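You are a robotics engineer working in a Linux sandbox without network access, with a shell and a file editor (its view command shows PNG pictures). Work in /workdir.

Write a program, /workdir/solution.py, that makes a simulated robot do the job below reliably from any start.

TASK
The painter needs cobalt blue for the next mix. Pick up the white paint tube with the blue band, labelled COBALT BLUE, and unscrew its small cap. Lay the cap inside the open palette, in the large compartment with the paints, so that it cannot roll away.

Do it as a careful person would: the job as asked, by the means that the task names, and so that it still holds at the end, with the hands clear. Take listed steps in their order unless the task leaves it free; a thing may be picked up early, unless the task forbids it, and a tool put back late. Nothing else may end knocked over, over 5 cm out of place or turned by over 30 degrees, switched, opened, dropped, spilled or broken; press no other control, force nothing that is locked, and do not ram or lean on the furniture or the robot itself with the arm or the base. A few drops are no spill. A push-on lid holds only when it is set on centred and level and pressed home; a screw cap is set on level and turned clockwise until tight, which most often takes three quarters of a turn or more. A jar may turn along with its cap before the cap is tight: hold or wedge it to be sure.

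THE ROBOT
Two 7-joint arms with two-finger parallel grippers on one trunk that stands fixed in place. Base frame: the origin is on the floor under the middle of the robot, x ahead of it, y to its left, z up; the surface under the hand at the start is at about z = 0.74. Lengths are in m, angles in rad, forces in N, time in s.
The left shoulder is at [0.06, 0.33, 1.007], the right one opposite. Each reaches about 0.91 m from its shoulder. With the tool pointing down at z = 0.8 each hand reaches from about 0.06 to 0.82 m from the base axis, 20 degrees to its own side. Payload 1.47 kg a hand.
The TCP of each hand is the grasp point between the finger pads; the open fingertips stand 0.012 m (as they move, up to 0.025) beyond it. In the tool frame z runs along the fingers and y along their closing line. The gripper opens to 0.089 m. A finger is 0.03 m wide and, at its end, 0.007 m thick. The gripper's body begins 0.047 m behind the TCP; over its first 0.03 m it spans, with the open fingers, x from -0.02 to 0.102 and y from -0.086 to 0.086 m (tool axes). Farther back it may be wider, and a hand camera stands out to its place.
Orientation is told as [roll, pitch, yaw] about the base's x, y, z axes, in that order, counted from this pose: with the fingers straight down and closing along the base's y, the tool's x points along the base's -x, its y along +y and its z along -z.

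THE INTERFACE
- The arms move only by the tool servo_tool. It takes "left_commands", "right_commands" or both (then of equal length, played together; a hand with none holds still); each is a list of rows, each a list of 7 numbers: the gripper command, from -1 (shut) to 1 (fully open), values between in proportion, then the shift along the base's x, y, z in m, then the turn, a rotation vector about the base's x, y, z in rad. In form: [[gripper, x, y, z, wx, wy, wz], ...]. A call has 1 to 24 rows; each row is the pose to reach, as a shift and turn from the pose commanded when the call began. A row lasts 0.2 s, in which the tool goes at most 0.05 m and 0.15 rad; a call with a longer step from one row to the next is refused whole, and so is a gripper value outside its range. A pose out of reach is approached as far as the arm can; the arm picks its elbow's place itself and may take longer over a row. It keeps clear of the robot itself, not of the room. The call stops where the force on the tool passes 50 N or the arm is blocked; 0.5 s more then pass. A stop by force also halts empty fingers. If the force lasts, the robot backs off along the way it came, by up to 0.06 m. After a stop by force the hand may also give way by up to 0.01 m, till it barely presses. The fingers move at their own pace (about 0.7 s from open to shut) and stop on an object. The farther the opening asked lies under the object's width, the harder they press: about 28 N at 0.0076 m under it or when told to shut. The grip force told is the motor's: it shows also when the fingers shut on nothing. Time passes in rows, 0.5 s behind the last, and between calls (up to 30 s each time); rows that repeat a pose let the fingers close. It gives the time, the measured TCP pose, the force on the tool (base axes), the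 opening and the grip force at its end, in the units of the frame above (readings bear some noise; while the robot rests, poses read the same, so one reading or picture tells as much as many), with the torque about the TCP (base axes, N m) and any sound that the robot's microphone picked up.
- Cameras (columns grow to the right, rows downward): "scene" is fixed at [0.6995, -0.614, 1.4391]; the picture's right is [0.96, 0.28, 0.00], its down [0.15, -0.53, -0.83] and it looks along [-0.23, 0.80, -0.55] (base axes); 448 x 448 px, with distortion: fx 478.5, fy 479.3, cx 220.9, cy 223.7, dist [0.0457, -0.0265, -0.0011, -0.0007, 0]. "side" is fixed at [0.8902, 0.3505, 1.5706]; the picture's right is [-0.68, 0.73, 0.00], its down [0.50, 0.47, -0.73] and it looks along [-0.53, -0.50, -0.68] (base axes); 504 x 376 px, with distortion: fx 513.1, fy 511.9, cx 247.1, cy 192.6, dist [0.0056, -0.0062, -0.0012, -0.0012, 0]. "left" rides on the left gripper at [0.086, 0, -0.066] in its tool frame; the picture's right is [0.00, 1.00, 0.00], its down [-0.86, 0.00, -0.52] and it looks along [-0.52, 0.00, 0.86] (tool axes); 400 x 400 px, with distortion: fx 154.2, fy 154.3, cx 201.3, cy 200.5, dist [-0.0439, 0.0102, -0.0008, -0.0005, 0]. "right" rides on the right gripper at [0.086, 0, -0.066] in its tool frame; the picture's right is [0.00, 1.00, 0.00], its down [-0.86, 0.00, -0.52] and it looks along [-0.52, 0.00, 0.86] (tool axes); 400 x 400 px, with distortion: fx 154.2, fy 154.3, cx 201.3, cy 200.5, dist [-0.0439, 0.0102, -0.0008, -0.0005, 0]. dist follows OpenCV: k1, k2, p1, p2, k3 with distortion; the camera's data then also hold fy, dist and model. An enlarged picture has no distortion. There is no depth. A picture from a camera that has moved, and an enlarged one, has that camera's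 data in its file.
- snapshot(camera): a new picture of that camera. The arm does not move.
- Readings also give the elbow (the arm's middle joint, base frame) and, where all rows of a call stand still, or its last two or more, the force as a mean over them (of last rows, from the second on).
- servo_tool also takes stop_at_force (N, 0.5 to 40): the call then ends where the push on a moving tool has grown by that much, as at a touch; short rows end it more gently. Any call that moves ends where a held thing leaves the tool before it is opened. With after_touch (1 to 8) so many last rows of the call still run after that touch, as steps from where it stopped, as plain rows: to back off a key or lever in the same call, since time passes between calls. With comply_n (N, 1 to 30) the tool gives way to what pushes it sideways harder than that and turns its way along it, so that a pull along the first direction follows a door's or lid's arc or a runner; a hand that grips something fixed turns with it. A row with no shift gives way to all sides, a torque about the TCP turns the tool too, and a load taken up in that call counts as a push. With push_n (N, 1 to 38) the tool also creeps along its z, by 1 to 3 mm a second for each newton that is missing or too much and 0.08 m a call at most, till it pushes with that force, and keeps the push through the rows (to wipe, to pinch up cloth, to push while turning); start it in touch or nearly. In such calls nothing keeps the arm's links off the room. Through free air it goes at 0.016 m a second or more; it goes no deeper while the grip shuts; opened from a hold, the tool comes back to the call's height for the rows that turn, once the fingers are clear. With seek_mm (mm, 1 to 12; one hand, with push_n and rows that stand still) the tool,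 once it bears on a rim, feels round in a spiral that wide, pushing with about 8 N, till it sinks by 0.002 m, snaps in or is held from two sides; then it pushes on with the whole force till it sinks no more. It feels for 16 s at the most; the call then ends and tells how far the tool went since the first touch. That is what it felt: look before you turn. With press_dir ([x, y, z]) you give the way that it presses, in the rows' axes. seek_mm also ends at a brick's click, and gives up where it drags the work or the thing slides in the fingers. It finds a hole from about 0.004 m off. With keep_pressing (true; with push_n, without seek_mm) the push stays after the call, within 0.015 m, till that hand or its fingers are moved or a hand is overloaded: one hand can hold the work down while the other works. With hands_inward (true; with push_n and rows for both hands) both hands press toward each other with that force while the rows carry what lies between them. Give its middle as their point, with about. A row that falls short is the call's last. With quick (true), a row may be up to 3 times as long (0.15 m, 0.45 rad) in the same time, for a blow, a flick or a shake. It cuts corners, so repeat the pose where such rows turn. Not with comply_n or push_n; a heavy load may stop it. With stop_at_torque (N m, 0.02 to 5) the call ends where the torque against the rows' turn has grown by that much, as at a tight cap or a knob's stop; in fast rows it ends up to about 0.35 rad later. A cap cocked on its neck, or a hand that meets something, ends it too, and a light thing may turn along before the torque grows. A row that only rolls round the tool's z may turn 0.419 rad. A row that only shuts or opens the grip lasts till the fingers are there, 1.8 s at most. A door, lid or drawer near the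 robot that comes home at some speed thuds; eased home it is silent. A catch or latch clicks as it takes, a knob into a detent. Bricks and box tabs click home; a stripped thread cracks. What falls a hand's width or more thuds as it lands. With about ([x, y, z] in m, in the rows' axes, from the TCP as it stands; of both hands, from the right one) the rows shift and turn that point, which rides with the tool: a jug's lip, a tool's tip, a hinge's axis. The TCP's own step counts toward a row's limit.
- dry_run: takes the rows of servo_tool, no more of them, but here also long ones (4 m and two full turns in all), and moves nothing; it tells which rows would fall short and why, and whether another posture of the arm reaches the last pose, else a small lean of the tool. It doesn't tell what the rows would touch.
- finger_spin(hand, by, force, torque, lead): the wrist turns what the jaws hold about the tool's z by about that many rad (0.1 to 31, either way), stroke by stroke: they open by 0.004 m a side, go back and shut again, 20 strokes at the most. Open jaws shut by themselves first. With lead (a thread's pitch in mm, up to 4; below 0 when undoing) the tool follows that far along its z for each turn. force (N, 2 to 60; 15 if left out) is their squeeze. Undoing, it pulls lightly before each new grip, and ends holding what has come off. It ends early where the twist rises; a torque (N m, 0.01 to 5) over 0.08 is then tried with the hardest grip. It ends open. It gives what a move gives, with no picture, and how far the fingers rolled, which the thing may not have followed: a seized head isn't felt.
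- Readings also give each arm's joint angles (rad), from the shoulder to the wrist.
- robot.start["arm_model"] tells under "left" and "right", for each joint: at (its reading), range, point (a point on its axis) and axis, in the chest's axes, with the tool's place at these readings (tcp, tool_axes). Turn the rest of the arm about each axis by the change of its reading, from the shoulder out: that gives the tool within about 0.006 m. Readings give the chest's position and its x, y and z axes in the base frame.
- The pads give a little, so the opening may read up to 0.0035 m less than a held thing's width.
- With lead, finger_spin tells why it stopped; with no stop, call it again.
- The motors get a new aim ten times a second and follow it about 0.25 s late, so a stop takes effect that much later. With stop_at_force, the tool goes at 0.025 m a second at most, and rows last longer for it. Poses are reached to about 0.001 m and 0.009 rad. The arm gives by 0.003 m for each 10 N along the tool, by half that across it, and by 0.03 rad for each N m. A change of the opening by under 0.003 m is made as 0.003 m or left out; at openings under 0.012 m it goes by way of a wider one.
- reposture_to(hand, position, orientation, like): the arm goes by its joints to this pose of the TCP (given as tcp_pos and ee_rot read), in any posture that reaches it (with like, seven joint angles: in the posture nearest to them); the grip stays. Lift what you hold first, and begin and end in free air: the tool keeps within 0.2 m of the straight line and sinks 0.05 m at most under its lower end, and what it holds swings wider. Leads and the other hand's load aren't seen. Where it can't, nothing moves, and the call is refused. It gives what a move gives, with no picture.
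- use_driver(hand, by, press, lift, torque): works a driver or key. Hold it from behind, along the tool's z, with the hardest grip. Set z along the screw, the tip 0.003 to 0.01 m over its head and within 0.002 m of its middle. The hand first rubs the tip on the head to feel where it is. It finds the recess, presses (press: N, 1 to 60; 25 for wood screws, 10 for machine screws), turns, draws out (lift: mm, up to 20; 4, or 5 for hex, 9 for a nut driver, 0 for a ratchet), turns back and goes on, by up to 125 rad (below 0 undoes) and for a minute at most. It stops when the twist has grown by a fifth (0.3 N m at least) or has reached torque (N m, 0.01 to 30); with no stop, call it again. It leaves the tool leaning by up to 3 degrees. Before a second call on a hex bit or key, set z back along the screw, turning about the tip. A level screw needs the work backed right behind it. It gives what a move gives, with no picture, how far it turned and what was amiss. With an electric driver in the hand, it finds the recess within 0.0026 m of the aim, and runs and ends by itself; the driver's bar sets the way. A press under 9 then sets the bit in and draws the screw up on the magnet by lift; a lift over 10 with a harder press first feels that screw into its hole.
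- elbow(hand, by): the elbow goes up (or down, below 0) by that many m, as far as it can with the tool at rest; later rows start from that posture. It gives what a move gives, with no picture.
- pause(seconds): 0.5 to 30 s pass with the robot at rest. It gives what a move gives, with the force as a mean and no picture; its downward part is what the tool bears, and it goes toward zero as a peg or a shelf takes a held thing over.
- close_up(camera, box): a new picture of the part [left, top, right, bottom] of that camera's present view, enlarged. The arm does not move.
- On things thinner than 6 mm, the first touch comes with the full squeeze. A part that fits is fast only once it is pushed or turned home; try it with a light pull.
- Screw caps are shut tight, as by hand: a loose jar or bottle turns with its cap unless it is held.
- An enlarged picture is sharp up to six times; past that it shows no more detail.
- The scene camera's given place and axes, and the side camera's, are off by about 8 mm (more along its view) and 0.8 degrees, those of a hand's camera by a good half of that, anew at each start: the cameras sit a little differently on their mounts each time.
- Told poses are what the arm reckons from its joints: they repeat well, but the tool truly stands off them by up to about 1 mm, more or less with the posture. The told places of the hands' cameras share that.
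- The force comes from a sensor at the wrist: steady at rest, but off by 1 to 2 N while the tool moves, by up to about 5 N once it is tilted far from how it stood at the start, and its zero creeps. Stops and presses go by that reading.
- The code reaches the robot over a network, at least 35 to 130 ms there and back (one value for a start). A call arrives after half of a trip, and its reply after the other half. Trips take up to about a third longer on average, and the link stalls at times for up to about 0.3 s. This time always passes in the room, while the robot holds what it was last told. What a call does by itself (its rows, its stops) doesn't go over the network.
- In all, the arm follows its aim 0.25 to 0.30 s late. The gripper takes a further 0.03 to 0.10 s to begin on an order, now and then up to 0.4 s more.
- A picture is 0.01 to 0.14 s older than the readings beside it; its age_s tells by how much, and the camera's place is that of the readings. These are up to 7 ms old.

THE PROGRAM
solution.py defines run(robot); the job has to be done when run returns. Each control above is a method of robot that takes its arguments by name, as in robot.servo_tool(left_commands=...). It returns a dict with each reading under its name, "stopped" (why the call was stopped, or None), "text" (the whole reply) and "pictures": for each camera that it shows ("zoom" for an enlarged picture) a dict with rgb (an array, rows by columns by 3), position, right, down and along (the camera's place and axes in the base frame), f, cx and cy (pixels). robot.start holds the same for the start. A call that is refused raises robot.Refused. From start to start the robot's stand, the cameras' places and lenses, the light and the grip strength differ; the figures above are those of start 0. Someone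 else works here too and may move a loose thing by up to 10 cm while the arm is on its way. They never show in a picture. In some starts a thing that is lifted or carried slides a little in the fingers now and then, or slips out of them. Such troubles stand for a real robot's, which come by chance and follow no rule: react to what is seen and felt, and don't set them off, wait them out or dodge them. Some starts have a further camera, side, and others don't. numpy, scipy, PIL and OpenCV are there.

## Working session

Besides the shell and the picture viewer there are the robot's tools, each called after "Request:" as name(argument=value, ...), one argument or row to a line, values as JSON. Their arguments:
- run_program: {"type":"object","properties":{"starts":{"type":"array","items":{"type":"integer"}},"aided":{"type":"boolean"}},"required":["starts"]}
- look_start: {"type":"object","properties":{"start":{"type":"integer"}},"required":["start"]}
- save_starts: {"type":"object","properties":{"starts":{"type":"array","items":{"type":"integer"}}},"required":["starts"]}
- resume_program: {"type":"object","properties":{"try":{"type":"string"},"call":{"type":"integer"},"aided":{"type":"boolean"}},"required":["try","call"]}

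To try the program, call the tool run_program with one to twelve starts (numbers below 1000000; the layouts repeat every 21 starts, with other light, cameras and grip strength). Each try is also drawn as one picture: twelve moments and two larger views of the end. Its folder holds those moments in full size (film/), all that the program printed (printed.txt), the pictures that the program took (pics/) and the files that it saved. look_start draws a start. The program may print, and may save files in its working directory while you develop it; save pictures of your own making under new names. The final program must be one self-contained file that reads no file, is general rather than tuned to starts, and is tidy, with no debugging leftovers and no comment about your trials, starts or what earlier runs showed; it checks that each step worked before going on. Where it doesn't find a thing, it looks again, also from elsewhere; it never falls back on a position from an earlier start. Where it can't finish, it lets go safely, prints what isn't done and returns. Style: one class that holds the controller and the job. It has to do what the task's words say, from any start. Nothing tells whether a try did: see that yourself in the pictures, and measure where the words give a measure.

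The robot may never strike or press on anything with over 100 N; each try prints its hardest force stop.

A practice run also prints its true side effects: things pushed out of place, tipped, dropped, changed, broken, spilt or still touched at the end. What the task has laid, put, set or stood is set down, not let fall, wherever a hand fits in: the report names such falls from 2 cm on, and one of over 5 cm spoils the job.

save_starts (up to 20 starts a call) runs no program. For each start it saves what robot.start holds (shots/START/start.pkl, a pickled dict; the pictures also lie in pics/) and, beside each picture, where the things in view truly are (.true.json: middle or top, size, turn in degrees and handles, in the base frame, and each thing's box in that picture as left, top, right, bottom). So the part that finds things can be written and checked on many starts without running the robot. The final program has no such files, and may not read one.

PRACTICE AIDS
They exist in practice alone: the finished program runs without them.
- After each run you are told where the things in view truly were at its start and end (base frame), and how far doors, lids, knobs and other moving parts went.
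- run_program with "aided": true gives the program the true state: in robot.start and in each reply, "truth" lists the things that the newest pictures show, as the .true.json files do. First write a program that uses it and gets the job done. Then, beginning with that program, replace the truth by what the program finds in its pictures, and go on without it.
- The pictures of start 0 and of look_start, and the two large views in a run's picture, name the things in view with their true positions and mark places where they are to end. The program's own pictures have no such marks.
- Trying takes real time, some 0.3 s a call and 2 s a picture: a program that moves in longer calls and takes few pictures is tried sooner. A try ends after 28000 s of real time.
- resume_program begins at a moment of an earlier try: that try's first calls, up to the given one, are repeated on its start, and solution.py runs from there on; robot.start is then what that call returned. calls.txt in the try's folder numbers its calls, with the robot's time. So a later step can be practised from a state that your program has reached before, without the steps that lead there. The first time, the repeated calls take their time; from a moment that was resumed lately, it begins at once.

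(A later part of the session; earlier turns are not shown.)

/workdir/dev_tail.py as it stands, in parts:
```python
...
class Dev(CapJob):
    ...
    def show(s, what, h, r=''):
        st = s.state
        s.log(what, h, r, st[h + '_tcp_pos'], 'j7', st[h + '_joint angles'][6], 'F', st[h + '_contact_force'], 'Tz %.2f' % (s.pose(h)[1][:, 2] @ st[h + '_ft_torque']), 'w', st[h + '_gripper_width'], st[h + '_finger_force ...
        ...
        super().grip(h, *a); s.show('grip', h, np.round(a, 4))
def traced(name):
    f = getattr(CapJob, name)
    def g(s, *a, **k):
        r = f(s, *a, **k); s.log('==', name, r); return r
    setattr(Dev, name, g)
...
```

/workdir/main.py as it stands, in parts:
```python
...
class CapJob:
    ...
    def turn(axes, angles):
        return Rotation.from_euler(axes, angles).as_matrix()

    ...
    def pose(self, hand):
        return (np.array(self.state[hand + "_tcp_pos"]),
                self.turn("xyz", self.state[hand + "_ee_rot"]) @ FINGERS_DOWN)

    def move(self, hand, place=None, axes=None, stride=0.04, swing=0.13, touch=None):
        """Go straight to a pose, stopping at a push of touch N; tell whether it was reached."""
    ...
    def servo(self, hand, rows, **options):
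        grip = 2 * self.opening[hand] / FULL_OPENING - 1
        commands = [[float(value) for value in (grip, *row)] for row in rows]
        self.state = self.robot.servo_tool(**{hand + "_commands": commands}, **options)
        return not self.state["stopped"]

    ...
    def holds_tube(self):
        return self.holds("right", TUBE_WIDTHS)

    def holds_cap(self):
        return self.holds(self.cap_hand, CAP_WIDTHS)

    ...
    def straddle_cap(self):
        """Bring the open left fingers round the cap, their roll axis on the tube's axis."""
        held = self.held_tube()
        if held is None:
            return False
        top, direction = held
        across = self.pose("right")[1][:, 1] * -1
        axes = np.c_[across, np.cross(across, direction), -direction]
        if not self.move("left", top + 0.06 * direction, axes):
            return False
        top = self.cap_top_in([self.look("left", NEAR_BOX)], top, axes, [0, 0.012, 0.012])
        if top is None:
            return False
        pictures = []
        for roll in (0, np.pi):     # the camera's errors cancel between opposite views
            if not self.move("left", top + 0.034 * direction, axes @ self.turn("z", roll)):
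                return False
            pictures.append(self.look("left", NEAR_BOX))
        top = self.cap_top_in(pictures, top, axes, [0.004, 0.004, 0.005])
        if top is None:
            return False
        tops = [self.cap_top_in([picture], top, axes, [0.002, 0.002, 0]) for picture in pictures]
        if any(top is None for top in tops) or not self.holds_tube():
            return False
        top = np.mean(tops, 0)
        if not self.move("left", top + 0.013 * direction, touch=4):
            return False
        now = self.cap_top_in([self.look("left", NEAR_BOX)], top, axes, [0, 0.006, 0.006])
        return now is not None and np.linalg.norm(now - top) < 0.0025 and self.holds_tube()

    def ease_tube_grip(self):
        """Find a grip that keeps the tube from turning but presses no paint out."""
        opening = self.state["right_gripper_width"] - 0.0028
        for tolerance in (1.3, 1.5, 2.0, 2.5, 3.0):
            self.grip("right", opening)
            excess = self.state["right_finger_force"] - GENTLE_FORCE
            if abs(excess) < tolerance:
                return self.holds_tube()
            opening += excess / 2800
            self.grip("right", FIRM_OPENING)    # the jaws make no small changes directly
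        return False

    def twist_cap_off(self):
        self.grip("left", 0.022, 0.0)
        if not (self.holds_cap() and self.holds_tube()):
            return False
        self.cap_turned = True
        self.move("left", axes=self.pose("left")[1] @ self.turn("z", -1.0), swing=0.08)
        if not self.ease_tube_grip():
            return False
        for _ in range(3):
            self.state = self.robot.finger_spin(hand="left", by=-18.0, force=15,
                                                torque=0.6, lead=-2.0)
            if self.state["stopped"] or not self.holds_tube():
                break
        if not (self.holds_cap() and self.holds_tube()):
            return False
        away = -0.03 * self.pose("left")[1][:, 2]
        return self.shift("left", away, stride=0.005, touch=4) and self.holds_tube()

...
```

Request:
run_program(
  starts=[1,8,3],
  aided=true,
)

```text
start 1: the program ran to its end; ended at 164 s after 64 calls; force stops 0; side effects: none; picture: runs/012_start1/film.png
truly, at the start (base frame, m): paint tube middle [0.43, 0.055, 0.748], turned -180.0 degrees
truly, at the end (base frame, m): paint tube middle [0.441, 0.054, 0.748], turned -4.0 degrees; water mister middle [0.57, 0.59, 0.852], turned -90.0 degrees; paint tube middle [0.636, 0.434, 0.748], turned 98.0 degrees; rigger brush middle [0.761, -0.206, 0.914], turned 5.0 degrees; detail brush middle [0.769, -0.216, 0.901], turned 5.0 degrees; round brush middle [0.772, -0.196, 0.901], turned 5.0 degrees
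truly, parts that move: upper paint drawer slides from 0 (shut) to 155 (open) mm: 0 at the start, 0 to 0 on the way, 0 at the end; palette lid turns from 0 (shut) to 109 (open) degrees: 109 at the start, 109 to 109 on the way, 109 at the end; lower paint drawer slides from 0 (shut) to 155 (open) mm: 0 at the start, 0 to 0 on the way, 0 at the end; easel frame turns from 0 (shut) to 7 (open) degrees: 0 at the start, 0 to 0 on the way, 0 at the end; bucket handle turns from -36 (shut) to 100 (open) degrees: -36 at the start, -36 to -36 on the way, -36 at the end

start 8: the program ran to its end; ended at 151 s after 66 calls; force stops 0; side effects: none; picture: runs/012_start8/film.png
truly, at the start (base frame, m): paint tube middle [0.43, 0.004, 0.748], turned -180.0 degrees; tube cap middle [0.43, 0.059, 0.756], turned -180.0 degrees
truly, at the end (base frame, m): paint tube middle [0.43, 0.004, 0.748], turned 180.0 degrees; water mister middle [0.57, 0.54, 0.852], turned -90.0 degrees; paint tube middle [0.636, 0.384, 0.748], turned 98.0 degrees; rigger brush middle [0.761, -0.257, 0.914], turned 5.0 degrees; detail brush middle [0.769, -0.266, 0.901], turned 5.0 degrees; fan stippler brush middle [0.655, 0.185, 0.744], turned -8.0 degrees
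truly, parts that move: upper paint drawer slides from 0 (shut) to 155 (open) mm: 0 at the start, 0 to 0 on the way, 0 at the end; palette lid turns from 0 (shut) to 109 (open) degrees: 109 at the start, 109 to 109 on the way, 109 at the end; lower paint drawer slides from 0 (shut) to 155 (open) mm: 0 at the start, 0 to 0 on the way, 0 at the end; easel frame turns from 0 (shut) to 7 (open) degrees: 0 at the start, 0 to 0 on the way, 0 at the end

start 3: the program ran to its end; ended at 150 s after 64 calls; force stops 0; side effects: none; picture: runs/012_start3/film.png
truly, at the start (base frame, m): paint tube middle [0.48, 0.004, 0.748], turned -180.0 degrees
truly, at the end (base frame, m): paint tube middle [0.48, 0.005, 0.748], turned -180.0 degrees; water mister middle [0.62, 0.54, 0.852], turned -90.0 degrees; paint tube middle [0.686, 0.384, 0.748], turned 98.0 degrees
truly, parts that move: upper paint drawer slides from 0 (shut) to 155 (open) mm: 0 at the start, 0 to 0 on the way, 0 at the end; palette lid turns from 0 (shut) to 109 (open) degrees: 109 at the start, 109 to 109 on the way, 109 at the end; lower paint drawer slides from 0 (shut) to 155 (open) mm: 0 at the start, 0 to 0 on the way, 0 at the end; bucket handle turns from -36 (shut) to 100 (open) degrees: -36 at the start, -36 to -36 on the way, -36 at the end; easel frame turns from 0 (shut) to 7 (open) degrees: 0 at the start, 0 to 0 on the way, 0 at the end
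```

```bash
cd /workdir; cut -c1-230 runs/012_start1/printed.txt; grep -hE "==|Done|Not done|stopped|thud|SPIN" runs/012_start{8,3}/printed.txt | cut -c1-230
```

```text
1.2 grip left [0.04] [0.3365, 0.2013, 1.2011] j7 -2.405 F [-0.1, 0.0, -0.1] Tz -0.00 w 0.0396 0.0   
2.9 move right True [0.3602, -0.2798, 1.0497] j7 -2.697 F [0.0, -0.3, -0.2] Tz 0.00 w 0.0888 0.0   
8.2 move left True [0.62, 0.1207, 1.1504] j7 0.024 F [0.4, 0.4, 0.3] Tz 0.02 w 0.0396 0.1   
8.2 LOOK 01_calibrate_left {'paint tube': [0.43, 0.055, 0.748], 'tube cap': [0.43, 0.109, 0.756]}
8.2   fit calibrate 0.69 [ 0.0014 -0.0005 -0.0055]
8.2 LOOK 02_find_palette_left {'paint tube': [0.43, 0.055, 0.748], 'tube cap': [0.43, 0.109, 0.756]}
10.5 move left True [0.6302, -0.0808, 1.1299] j7 -0.056 F [0.5, 0.8, 0.5] Tz 0.01 w 0.0396 0.2   
10.5 LOOK 03_calibrate_left {'paint tube': [0.43, 0.055, 0.748]}
10.5   fit calibrate 0.68 [0.0001 0.0001 0.    ]
10.5 LOOK 04_find_palette_left {'paint tube': [0.43, 0.055, 0.748]}
10.5   fit palette_in 0.37 [ 0.7615 -0.0644  0.924   0.1   ]
10.5   fit palette_in 0.42 [ 0.7608 -0.0651  0.9273  0.0867]
16.1 move left True [0.4192, 0.3202, 1.0792] j7 -0.571 F [0.9, 0.1, 0.4] Tz 0.01 w 0.0396 0.0   
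17.5 grip right [0.058] [0.3604, -0.2793, 1.05] j7 -2.695 F [-0.2, -0.3, 0.2] Tz 0.00 w 0.0581 0.0   
26.4 move right True [0.4196, 0.0194, 0.9794] j7 2.527 F [0.0, -0.5, -0.2] Tz 0.00 w 0.0581 0.0   
26.4 LOOK 05_search_table_right {'paint tube': [0.43, 0.055, 0.748], 'tube cap': [0.43, 0.109, 0.756]}
26.4   fit tube_in 0.62 [0.4317 0.0797 0.7517 1.5765]
28.3 move right True [0.4316, 0.0808, 0.8696] j7 2.503 F [-0.1, -0.2, -0.1] Tz 0.01 w 0.0581 0.1   
28.3 LOOK 06_calibrate_right {'paint tube': [0.43, 0.055, 0.748], 'tube cap': [0.43, 0.109, 0.756]}
28.3   fit calibrate 0.81 [ 0.0049  0.0004 -0.003 ]
28.3 LOOK 07_straddle_tube_right {'paint tube': [0.43, 0.055, 0.748], 'tube cap': [0.43, 0.109, 0.756]}
28.3   fit tube_in 0.65 [0.4303 0.0795 0.7517 1.5708]
31.8 move right True [0.4304, 0.0808, 0.8103] j7 2.546 F [0.0, -0.5, -0.1] Tz 0.01 w 0.0581 0.0  tube [26.2  0.4 62.1] -180.0 82  cap [-27.8   0.6  54.5] -180.0 82  
31.8 LOOK 08_straddle_tube_right {'paint tube': [0.43, 0.055, 0.748], 'tube cap': [0.43, 0.109, 0.756]}
31.8   fit tube_in 0.65 [0.4303 0.08   0.7517 1.5705]
34.5 move right True [0.4301, 0.0807, 0.7673] j7 2.571 F [-0.1, -0.3, -0.1] Tz 0.00 w 0.0581 0.1  tube [25.7  0.  19.3] -180.0 82  cap [-28.3   0.2  11.3] -180.0 82  
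34.5 LOOK 09_straddle_tube_right {'paint tube': [0.43, 0.055, 0.748], 'tube cap': [0.43, 0.109, 0.756]}
34.5   fit tube_in 0.54 [0.4303 0.08   0.7517 1.5665]
34.5 == straddle_tube True
37.0 grip right [0.034 0.014] [0.4301, 0.0806, 0.7677] j7 2.571 F [-0.3, -0.8, 0.7] Tz 0.01 w 0.0255 27.7  tube [25.6  0.  19.7] -180.0 82  cap [-29.4   0.2  11.7] -180.0 82  
38.3 move right True [0.4303, 0.0809, 0.8094] j7 2.545 F [0.1, -0.4, -0.8] Tz 0.01 w 0.0255 27.9  tube [25.9  0.2 19.4] -180.0 82  cap [-29.1   0.4  12.4] -180.0 82  
40.6 move right True [0.4389, -0.0001, 0.8452] j7 1.208 F [0.5, 0.4, -0.5] Tz 0.01 w 0.0255 27.9  tube [26.5 -0.  19.6] 180.0 41  cap [-28.3  -0.1  11.9] 180.0 41  
40.6 == pick_tube True
40.6 LOOK 10_held_tube_right {'paint tube': [0.439, -0.007, 0.813], 'tube cap': [0.439, 0.029, 0.855]}
40.6   fit held_tube 0.44 [-0.0018 -0.0011 -0.0145  0.015 ]
43.4 move left True [0.4405, 0.07, 0.9051] j7 -0.372 F [0.5, 0.7, 0.4] Tz -0.01 w 0.0396 0.0   cap [-1.4 -1.6 64.7] 180.0 41  
43.4 LOOK 11_straddle_cap_left {'paint tube': [0.439, -0.007, 0.813], 'tube cap': [0.439, 0.029, 0.855]}
43.4   fit cap_top_in 0.86 [ 0.     -0.0027 -0.0022]
44.3 move left True [0.4399, 0.0568, 0.8856] j7 -0.457 F [0.6, 0.5, 0.3] Tz -0.00 w 0.0396 0.0  tube [-1.6  0.9 96.6] 180.0 41  cap [-1.2  1.1 41.3] 180.0 41  
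44.3 LOOK 12_straddle_cap_left {'paint tube': [0.439, -0.007, 0.813], 'tube cap': [0.439, 0.029, 0.855]}
50.7 move left True [0.44, 0.0561, 0.8855] j7 2.688 F [0.3, 0.6, 0.4] Tz -0.01 w 0.0396 0.1  tube [ 1.  -0.6 96.1] 180.0 41  cap [ 1.  -0.7 40.8] 180.0 41  
50.7 LOOK 13_straddle_cap_left {'paint tube': [0.439, -0.007, 0.813], 'tube cap': [0.439, 0.029, 0.855]}
50.7   fit cap_top_in 0.76 [-0.0014 -0.0006  0.0011]
50.7   fit cap_top_in 0.86 [0.     0.0004 0.    ]
50.7   fit cap_top_in 0.68 [ 0.     -0.0001  0.    ]
52.5 move left True [0.4385, 0.0424, 0.8688] j7 2.628 F [0.5, 0.8, 0.5] Tz -0.01 w 0.0396 0.0  tube [-0.5 -1.1 74.5] 180.0 41  cap [-0.5 -1.2 19.2] 180.0 41  
52.5 LOOK 14_straddle_cap_left {'paint tube': [0.439, -0.007, 0.813], 'tube cap': [0.439, 0.029, 0.855]}
52.5   fit cap_top_in 0.7 [ 0.     -0.0002 -0.0005]
52.5 == straddle_cap True
54.7 grip left [0.022 0.   ] [0.4385, 0.0425, 0.868] j7 2.623 F [0.5, 0.2, 1.1] Tz -0.01 w 0.0178 27.6  tube [-0.6 -1.7 74. ] 180.0 42  cap [-0.5 -0.3 18.8] 180.0 42  
70.0 move left True [0.4387, 0.0428, 0.8679] j7 -2.653 F [0.0, 0.1, 0.2] Tz -0.16 w 0.0178 28.1  tube [ 1.3 -1.3 74.1] 180.0 42  cap [ 0.3 -0.6 18.9] 179.0 42  
71.4 grip right [0.0231] [0.4389, 0.0002, 0.8447] j7 1.196 F [0.2, 0.8, -2.0] Tz 0.04 w 0.0274 10.6  tube [26.5  0.  18.9] 179.0 42  cap [-28.4  -0.3  12.9] 179.0 42  
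71.4 == ease_tube_grip True
121.5 SPIN -14.661 left  [0.4381, 0.0485, 0.8777] j7 2.625 F [0.2, 0.9, 0.4] Tz -0.00 w 0.0178 28.4  tube [-0.7  0.5 81.8] -38.0 39  cap [-0.9 -0.6 18.5] -56.0 42 it has come off its thread and is still held 
121.5 SPIN right  [0.4381, 0.0031, 0.8466] j7 1.208 F [0.4, 0.1, -0.7] Tz 0.01 w 0.0248 4.5  tube [26.3 -0.7 19. ] -38.0 39  cap [-36.2  -1.2   8.8] -56.0 42 it has come off its thread and is still held 
123.6 move left True [0.4381, 0.0685, 0.9008] j7 2.681 F [0.5, 0.6, 0.3] Tz -0.01 w 0.0178 28.2   cap [-0.9 -0.6 18.6] -56.0 42  
123.6 == twist_cap_off True
125.1 move left True [0.4383, 0.0881, 0.9238] j7 2.731 F [0.1, 0.8, 0.0] Tz -0.00 w 0.0178 27.9   cap [-0.7 -0.3 18.4] -56.0 42  
126.7 move left True [0.4377, 0.2381, 0.9236] j7 2.539 F [0.2, 0.7, 0.0] Tz -0.01 w 0.0178 28.1   cap [-1.3 -0.3 18.2] -56.0 42  
128.9 move right True [0.4304, 0.08, 0.7977] j7 2.538 F [0.0, -0.4, -0.7] Tz 0.01 w 0.0248 4.9  tube [26.  -0.6 19.7] -10.0 81  
131.9 move right False [0.4302, 0.0812, 0.7699] j7 2.548 F [0.1, -0.1, 0.3] Tz 0.01 w 0.0244 3.1  tube [25.2  0.1 16. ] 1.0 91 stopped in row 12 (right hand): the force on the tool changed by as much as was asked; the commanded po
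133.1 grip right [0.058] [0.4302, 0.0812, 0.7699] j7 2.548 F [-0.1, -0.3, 0.2] Tz -0.00 w 0.0581 0.1  tube [ 27.1 -10.9  21.9] -4.0 82  
135.0 move right True [0.4299, 0.081, 0.8704] j7 2.499 F [-0.2, -0.3, 0.1] Tz 0.01 w 0.0581 0.1   
135.0 == open_tube None
138.0 move right True [0.3595, -0.2804, 1.0495] j7 1.775 F [0.1, -0.2, 0.1] Tz 0.01 w 0.0581 0.1   
138.0 == free_spot [ 0.7809 -0.0592  0.8993]
145.4 move left True [0.4697, -0.0785, 0.9672] j7 0.782 F [0.7, 1.0, -0.3] Tz -0.02 w 0.0178 27.9   cap [ 0.3  1.8 17.6] 88.0 35  
148.1 move left True [0.6683, -0.061, 0.9672] j7 0.271 F [0.3, 0.6, 0.6] Tz 0.00 w 0.0178 28.2   cap [ 0.5  1.1 17.7] 88.0 35  
148.1 LOOK 15_lay_cap_left {'paint tube': [0.441, 0.054, 0.748], 'tube cap': [0.677, -0.067, 0.953]}
150.0 move left True [0.7684, -0.052, 0.9669] j7 0.093 F [0.3, 0.7, -0.7] Tz -0.00 w 0.0178 27.7   cap [-0.   1.1 18.2] 88.0 35  
153.1 move left False [0.7685, -0.0519, 0.9263] j7 0.105 F [0.9, 1.0, 0.4] Tz 0.01 w 0.0178 27.8   cap [ 0.3  1.3 17.7] 88.0 35 stopped in row 13 (left hand): the force on the tool changed by as much as was asked; the commanded po
154.2 grip left [0.032] [0.7685, -0.0518, 0.926] j7 0.105 F [0.3, 1.5, -0.2] Tz -0.00 w 0.0314 0.1   cap [ 3.5  0.6 30.4] 103.0 0  
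155.6 move left True [0.7688, -0.0524, 0.9679] j7 0.091 F [0.6, 0.9, 0.2] Tz -0.00 w 0.0314 0.0   cap [-21.1   0.2  64.5] 103.0 0  
155.6 == lay_cap None
156.4 move right True [0.36, -0.2797, 1.0493] j7 1.775 F [0.0, -0.1, 0.0] Tz -0.00 w 0.0581 0.1   
157.5 grip left [0.04] [0.7688, -0.0524, 0.9677] j7 0.091 F [0.5, 0.8, -0.1] Tz -0.00 w 0.0396 0.0   cap [-21.    0.2  64.3] 103.0 0  
158.3 move left True [0.7684, -0.0521, 0.9782] j7 0.087 F [0.1, 0.6, -0.4] Tz -0.01 w 0.0396 0.1   cap [-26.5   0.2  73.2] 103.0 0  
160.0 move left True [0.6689, -0.0134, 1.0511] j7 0.15 F [0.3, 0.2, 0.6] Tz -0.01 w 0.0396 0.1   
160.0 LOOK 16_cap_in_palette_left {'paint tube': [0.441, 0.054, 0.748], 'tube cap': [0.786, -0.062, 0.903]}
160.0 == cap_in_palette True
Done: the cap is unscrewed and lies in the palette's large compartment.
163.1 move left True [0.4201, 0.3204, 1.0788] j7 -0.737 F [0.5, 1.0, 0.0] Tz -0.00 w 0.0396 0.1   
163.9 move right True [0.3598, -0.2803, 1.0505] j7 1.775 F [0.2, -0.5, 0.2] Tz -0.00 w 0.0581 0.1   
                                                                                                                                                                                                                                      
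33.9 == straddle_tube True
39.5 == pick_tube True
52.5 == straddle_cap True
73.1 == ease_tube_grip True
110.0 SPIN -11.519 left  [0.4403, 0.0471, 0.8761] j7 2.653 F [1.6, 0.5, 0.7] Tz 0.00 w 0.0176 28.0  tube [ 0.4 -0.2 81.1] 179.0 39  cap [-0.9 -0.2 18.6] 125.0 40 it has come off its thread and is still held 
110.0 SPIN right  [0.4399, 0.0024, 0.8466] j7 1.07 F [0.4, 0.0, -0.7] Tz -0.01 w 0.0272 11.3  tube [27.2  0.8 19.4] 179.0 39  cap [-34.6  -1.   10.2] 125.0 40 it has come off its thread and is still held 
111.7 == twist_cap_off True
119.9 move right False [0.4309, 0.0319, 0.7674] j7 2.384 F [0.5, 0.3, 0.4] Tz -0.01 w 0.0272 11.3  tube [27.8  0.9 19.5] 180.0 82 stopped in row 12 (right hand): the force on the tool changed by as much as was asked; the commanded
122.8 == open_tube None
126.2 == free_spot [ 0.7821 -0.1083  0.8986]
141.2 move left False [0.7704, -0.101, 0.9272] j7 0.106 F [1.0, 0.1, 1.2] Tz 0.01 w 0.0172 28.1   cap [-2.5  0.5 15.6] -90.0 34 stopped in row 12 (left hand): the force on the tool changed by as much as was asked; the commanded po
143.3 == lay_cap None
147.4 == cap_in_palette True
Done: the cap is unscrewed and lies in the palette's large compartment.
34.5 == straddle_tube True
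40.1 == pick_tube True
53.2 == straddle_cap True
71.3 == ease_tube_grip True
107.9 SPIN -11.519 left  [0.4398, 0.0451, 0.8763] j7 2.616 F [1.1, -0.3, 0.3] Tz -0.00 w 0.0177 26.6  tube [-0.1  2.3 80.5] -180.0 39  cap [-0.2  0.3 17.3] 124.0 40 it has come off its thread and is still held 
107.9 SPIN right  [0.4401, 0.0019, 0.8462] j7 1.066 F [-0.4, -0.3, 0.1] Tz 0.01 w 0.0276 9.8  tube [27.4 -0.  18.7] -180.0 39  cap [-35.1  -0.    9. ] 124.0 40 it has come off its thread and is still held 
109.7 == twist_cap_off True
118.0 move right False [0.4801, 0.0325, 0.7669] j7 2.288 F [-0.1, 0.0, 0.5] Tz -0.01 w 0.0276 10.0  tube [27.5  0.2 18.9] -180.0 82 stopped in row 12 (right hand): the force on the tool changed by as much as was asked; the command
121.0 == open_tube None
123.6 == free_spot [ 0.7858 -0.1106  0.8987]
138.7 move left False [0.7741, -0.1029, 0.9265] j7 0.079 F [1.4, -0.5, 1.3] Tz -0.01 w 0.0173 26.9   cap [ 0.  -0.4 11.6] -90.0 33 stopped in row 13 (left hand): the force on the tool changed by as much as was asked; the commanded
141.0 == lay_cap None
145.9 == cap_in_palette True
Done: the cap is unscrewed and lies in the palette's large compartment.
```

View /workdir/runs/012_start1/film.png

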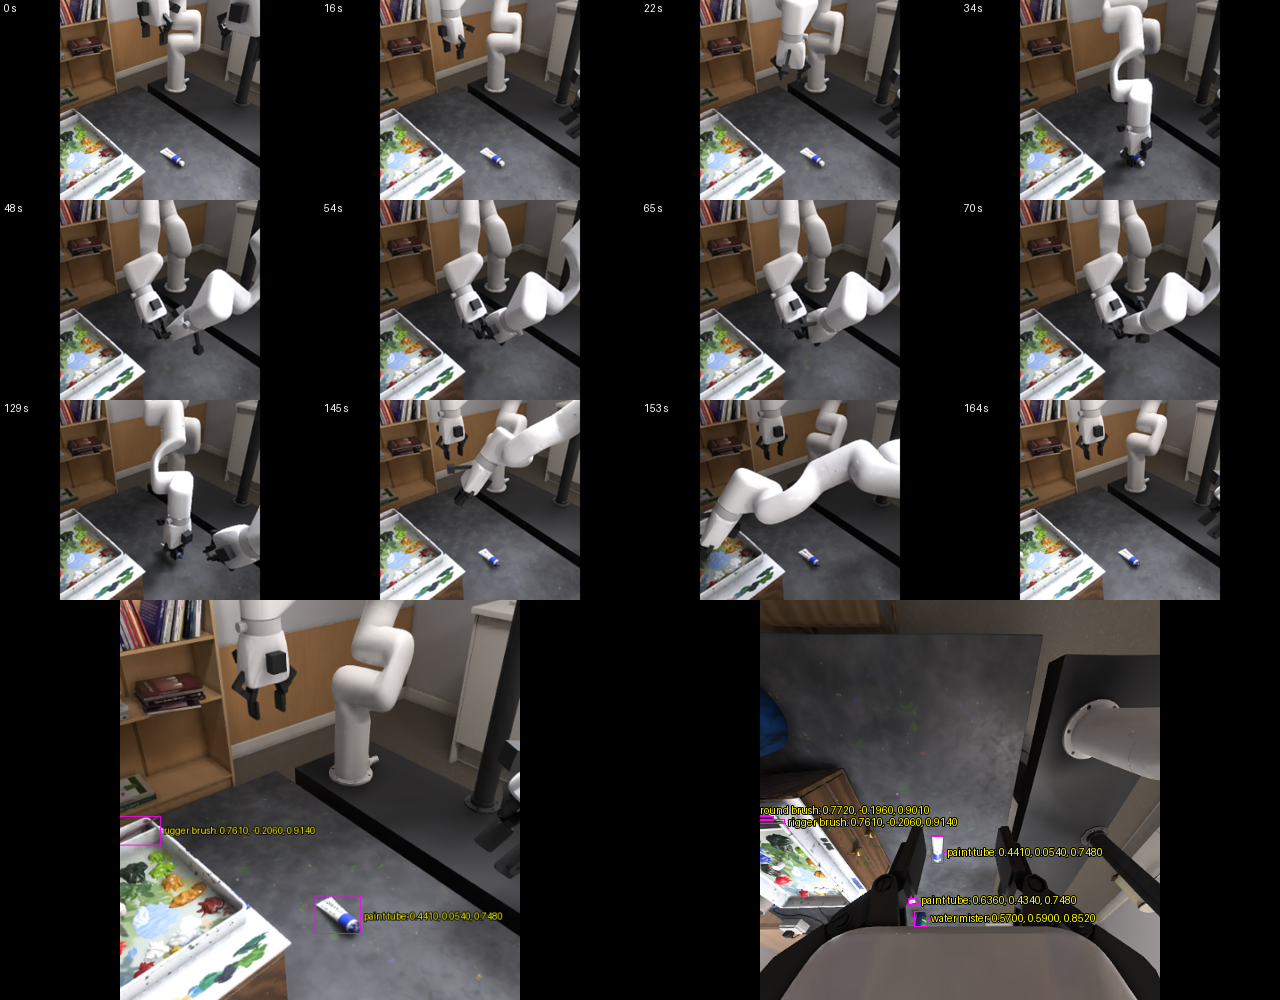

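```bash
cd /workdir; python3 - <<'E'
s=open('main.py').read()
s=s.replace("for roll in (0, np.pi):     # the camera's","for roll in (np.pi, 0):     # the camera's")
s=s.replace('''    def ease_tube_grip(self):''','''    def loosen_cap(self):
        """Turn the cap against the firm grip on the tube until it no longer resists."""
        self.cap_turned = True
        for angle in (1.0, 0.6, 0.6):
            axis = self.pose("left")[1][:, 2]
            self.servo("left", [[0, 0, 0, *(-part * axis)] for part in np.linspace(0, angle, 13)])
            if abs(axis @ self.state["left_ft_torque"]) < 0.08:
                break
        return self.holds_cap() and self.holds_tube()

    def ease_tube_grip(self):''')
s=s.replace('''        if not (self.holds_cap() and self.holds_tube()):
            return False
        self.cap_turned = True
        self.move("left", axes=self.pose("left")[1] @ self.turn("z", -1.0), swing=0.08)
        if not self.ease_tube_grip():
            return False
''','''        if not (self.holds_cap() and self.loosen_cap() and self.ease_tube_grip()):
            return False
''')
open('main.py','w').write(s)
d=open('dev_tail.py').read()
d=d.replace("def traced(name):","""    def loosen_cap(s):
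        r = super().loosen_cap(); s.show('LOOSEN', 'left', r); return r
def traced(name):""")
open('dev_tail.py','w').write(d)
E
grep -n "loosen_cap" main.py; cat main.py dev_tail.py > solution.py
```

```text
524:    def loosen_cap(self):
548:        if not (self.holds_cap() and self.loosen_cap() and self.ease_tube_grip()):
```

Request:
run_program(
  starts=[9,10,11,12,13,14,15,16],
  aided=true,
)

```text
start 9: the program ran to its end; ended at 206 s after 92 calls; force stops 0; side effects: none; picture: runs/013_start9/film.png
truly, at the start (base frame, m): paint tube middle [0.48, 0.004, 0.748], turned -180.0 degrees; tube cap middle [0.48, 0.059, 0.756], turned -180.0 degrees
truly, at the end (base frame, m): paint tube middle [0.479, 0.003, 0.748], turned -179.0 degrees; water mister middle [0.62, 0.54, 0.852], turned -90.0 degrees; paint tube middle [0.686, 0.384, 0.748], turned 98.0 degrees; tube cap middle [0.407, 0.032, 0.746], turned -90.0 degrees
truly, parts that move: upper paint drawer slides from 0 (shut) to 155 (open) mm: 0 at the start, 0 to 0 on the way, 0 at the end; palette lid turns from 0 (shut) to 109 (open) degrees: 109 at the start, 109 to 109 on the way, 109 at the end; lower paint drawer slides from 0 (shut) to 155 (open) mm: 0 at the start, 0 to 0 on the way, 0 at the end; water mister trigger turns from 0 (shut) to 20 (open) degrees: -0 at the start, -0 to -0 on the way, -0 at the end

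start 10: the program ran to its end; ended at 352 s after 183 calls; force stops 0; side effects: palette lid was changed; picture: runs/013_start10/film.png
truly, at the start (base frame, m): paint tube middle [0.43, 0.054, 0.748], turned -180.0 degrees; tube cap middle [0.43, 0.109, 0.756], turned -180.0 degrees
truly, at the end (base frame, m): 
truly, parts that move: upper paint drawer slides from 0 (shut) to 155 (open) mm: 0 at the start, 0 to 0 on the way, 0 at the end; palette lid turns from 0 (shut) to 109 (open) degrees: 109 at the start, 94.8 to 109 on the way, 94.8 at the end; lower paint drawer slides from 0 (shut) to 155 (open) mm: 0 at the start, 0 to 0 on the way, 0 at the end; easel frame turns from 0 (shut) to 7 (open) degrees: 0 at the start, 0 to 0 on the way, 0 at the end

start 11: the program ran to its end; ended at 117 s after 94 calls; force stops 0; side effects: none; picture: runs/013_start11/film.png
truly, at the start (base frame, m): paint tube middle [0.43, 0.004, 0.748], turned -180.0 degrees; tube cap middle [0.43, 0.059, 0.756], turned -180.0 degrees
truly, at the end (base frame, m): paint tube middle [0.421, -0.042, 0.756], turned 38.0 degrees; paint tube middle [0.636, 0.384, 0.748], turned 98.0 degrees; tube cap middle [0.405, 0.011, 0.752], turned 38.0 degrees; rigger brush middle [0.761, -0.257, 0.914], turned 5.0 degrees; tube cap middle [0.69, 0.392, 0.756], turned 98.0 degrees; detail brush middle [0.769, -0.266, 0.901], turned 5.0 degrees; fan stippler brush middle [0.655, 0.185, 0.744], turned -8.0 degrees
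truly, parts that move: upper paint drawer slides from 0 (shut) to 155 (open) mm: 0 at the start, 0 to 0 on the way, 0 at the end; palette lid turns from 0 (shut) to 109 (open) degrees: 109 at the start, 109 to 109 on the way, 109 at the end; lower paint drawer slides from 0 (shut) to 155 (open) mm: 0 at the start, 0 to 0 on the way, 0 at the end

start 12: the program ran to its end; ended at 155 s after 63 calls; force stops 0; side effects: none; picture: runs/013_start12/film.png
truly, at the start (base frame, m): paint tube middle [0.43, 0.054, 0.748], turned -180.0 degrees; tube cap middle [0.43, 0.109, 0.756], turned -180.0 degrees
truly, at the end (base frame, m): paint tube middle [0.43, 0.055, 0.748], turned 180.0 degrees; water mister middle [0.57, 0.59, 0.852], turned -90.0 degrees; paint tube middle [0.636, 0.434, 0.748], turned 98.0 degrees; rigger brush middle [0.761, -0.207, 0.914], turned 5.0 degrees; fan stippler brush middle [0.656, 0.235, 0.744], turned -8.0 degrees; tube cap middle [0.69, 0.442, 0.756], turned 98.0 degrees; detail brush middle [0.769, -0.216, 0.901], turned 5.0 degrees; round brush middle [0.772, -0.196, 0.901], turned 5.0 degrees
truly, parts that move: upper paint drawer slides from 0 (shut) to 155 (open) mm: 0 at the start, 0 to 0 on the way, 0 at the end; palette lid turns from 0 (shut) to 109 (open) degrees: 109 at the start, 109 to 109 on the way, 109 at the end; lower paint drawer slides from 0 (shut) to 155 (open) mm: 0 at the start, 0 to 0 on the way, 0 at the end; easel frame turns from 0 (shut) to 7 (open) degrees: 0 at the start, 0 to 0 on the way, 0 at the end

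start 13: the program ran to its end; ended at 161 s after 65 calls; force stops 0; side effects: none; picture: runs/013_start13/film.png
truly, at the start (base frame, m): paint tube middle [0.43, 0.004, 0.748], turned -180.0 degrees; tube cap middle [0.43, 0.059, 0.756], turned -180.0 degrees
truly, at the end (base frame, m): paint tube middle [0.43, 0.002, 0.748], turned 180.0 degrees; water mister trigger middle [0.57, 0.57, 0.92], turned to -0.0 degrees (shut 0.0, open 20.0); water mister middle [0.57, 0.54, 0.852], turned -90.0 degrees; paint tube middle [0.636, 0.384, 0.748], turned 98.0 degrees; rigger brush middle [0.761, -0.257, 0.914], turned 5.0 degrees; tube cap middle [0.69, 0.392, 0.756], turned 98.0 degrees; detail brush middle [0.769, -0.266, 0.901], turned 5.0 degrees; round brush middle [0.772, -0.246, 0.901], turned 5.0 degrees; fan stippler brush middle [0.655, 0.185, 0.744], turned -8.0 degrees
truly, parts that move: upper paint drawer slides from 0 (shut) to 155 (open) mm: 0 at the start, 0 to 0 on the way, 0 at the end; palette lid turns from 0 (shut) to 109 (open) degrees: 109 at the start, 109 to 109 on the way, 109 at the end; lower paint drawer slides from 0 (shut) to 155 (open) mm: 0 at the start, 0 to 0 on the way, 0 at the end; water mister trigger turns from 0 (shut) to 20 (open) degrees: -0 at the start, -0 to -0 on the way, -0 at the end; easel frame turns from 0 (shut) to 7 (open) degrees: 0 at the start, 0 to 0 on the way, 0 at the end

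start 14: the program ran to its end; ended at 145 s after 63 calls; force stops 0; side effects: none; picture: runs/013_start14/film.png
truly, at the start (base frame, m): paint tube middle [0.43, 0.004, 0.748], turned -180.0 degrees; tube cap middle [0.43, 0.059, 0.756], turned -180.0 degrees
truly, at the end (base frame, m): paint tube middle [0.431, 0.004, 0.748], turned -180.0 degrees; water mister middle [0.57, 0.54, 0.852], turned -90.0 degrees; paint tube middle [0.636, 0.384, 0.748], turned 98.0 degrees; rigger brush middle [0.761, -0.257, 0.914], turned 5.0 degrees; detail brush middle [0.769, -0.266, 0.901], turned 5.0 degrees; fan stippler brush middle [0.655, 0.185, 0.744], turned -8.0 degrees
truly, parts that move: upper paint drawer slides from 0 (shut) to 155 (open) mm: 0 at the start, 0 to 0 on the way, 0 at the end; palette lid turns from 0 (shut) to 109 (open) degrees: 109 at the start, 109 to 109 on the way, 109 at the end; lower paint drawer slides from 0 (shut) to 155 (open) mm: 0 at the start, 0 to 0 on the way, 0 at the end; bucket handle turns from -36 (shut) to 100 (open) degrees: -36 at the start, -36 to -36 on the way, -36 at the end; easel frame turns from 0 (shut) to 7 (open) degrees: 0 at the start, 0 to 0 on the way, 0 at the end

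start 15: the program ran to its end; ended at 148 s after 65 calls; force stops 0; side effects: none; picture: runs/013_start15/film.png
truly, at the start (base frame, m): paint tube middle [0.43, 0.004, 0.748], turned -180.0 degrees; tube cap middle [0.43, 0.059, 0.756], turned -180.0 degrees
truly, at the end (base frame, m): paint tube middle [0.429, 0.005, 0.748], turned 179.0 degrees; water mister middle [0.57, 0.54, 0.852], turned -90.0 degrees; paint tube middle [0.636, 0.384, 0.748], turned 98.0 degrees; rigger brush middle [0.761, -0.257, 0.914], turned 5.0 degrees; tube cap middle [0.69, 0.392, 0.756], turned 98.0 degrees; detail brush middle [0.769, -0.266, 0.901], turned 5.0 degrees; fan stippler brush middle [0.655, 0.185, 0.744], turned -8.0 degrees
truly, parts that move: upper paint drawer slides from 0 (shut) to 155 (open) mm: 0 at the start, 0 to 0 on the way, 0 at the end; palette lid turns from 0 (shut) to 109 (open) degrees: 109 at the start, 109 to 109 on the way, 109 at the end; lower paint drawer slides from 0 (shut) to 155 (open) mm: 0 at the start, 0 to 0 on the way, 0 at the end; bucket handle turns from -36 (shut) to 100 (open) degrees: -36 at the start, -36 to -36 on the way, -36 at the end; easel frame turns from 0 (shut) to 7 (open) degrees: 0 at the start, 0 to 0 on the way, 0 at the end

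start 16: the program ran to its end; ended at 154 s after 63 calls; force stops 0; side effects: none; picture: runs/013_start16/film.png
truly, at the start (base frame, m): paint tube middle [0.43, 0.004, 0.748], turned -180.0 degrees; tube cap middle [0.43, 0.059, 0.756], turned -180.0 degrees
truly, at the end (base frame, m): paint tube middle [0.429, 0.005, 0.748], turned 180.0 degrees; water mister middle [0.57, 0.54, 0.852], turned -90.0 degrees; paint tube middle [0.636, 0.384, 0.748], turned 98.0 degrees; rigger brush middle [0.761, -0.257, 0.914], turned 5.0 degrees; tube cap middle [0.69, 0.392, 0.756], turned 98.0 degrees; detail brush middle [0.769, -0.266, 0.901], turned 5.0 degrees; fan stippler brush middle [0.655, 0.185, 0.744], turned -8.0 degrees
truly, parts that move: upper paint drawer slides from 0 (shut) to 155 (open) mm: 0 at the start, 0 to 0 on the way, 0 at the end; palette lid turns from 0 (shut) to 109 (open) degrees: 109 at the start, 109 to 109 on the way, 109 at the end; lower paint drawer slides from 0 (shut) to 155 (open) mm: 0 at the start, 0 to 0 on the way, 0 at the end; easel frame turns from 0 (shut) to 7 (open) degrees: 0 at the start, 0 to 0 on the way, 0 at the end
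```

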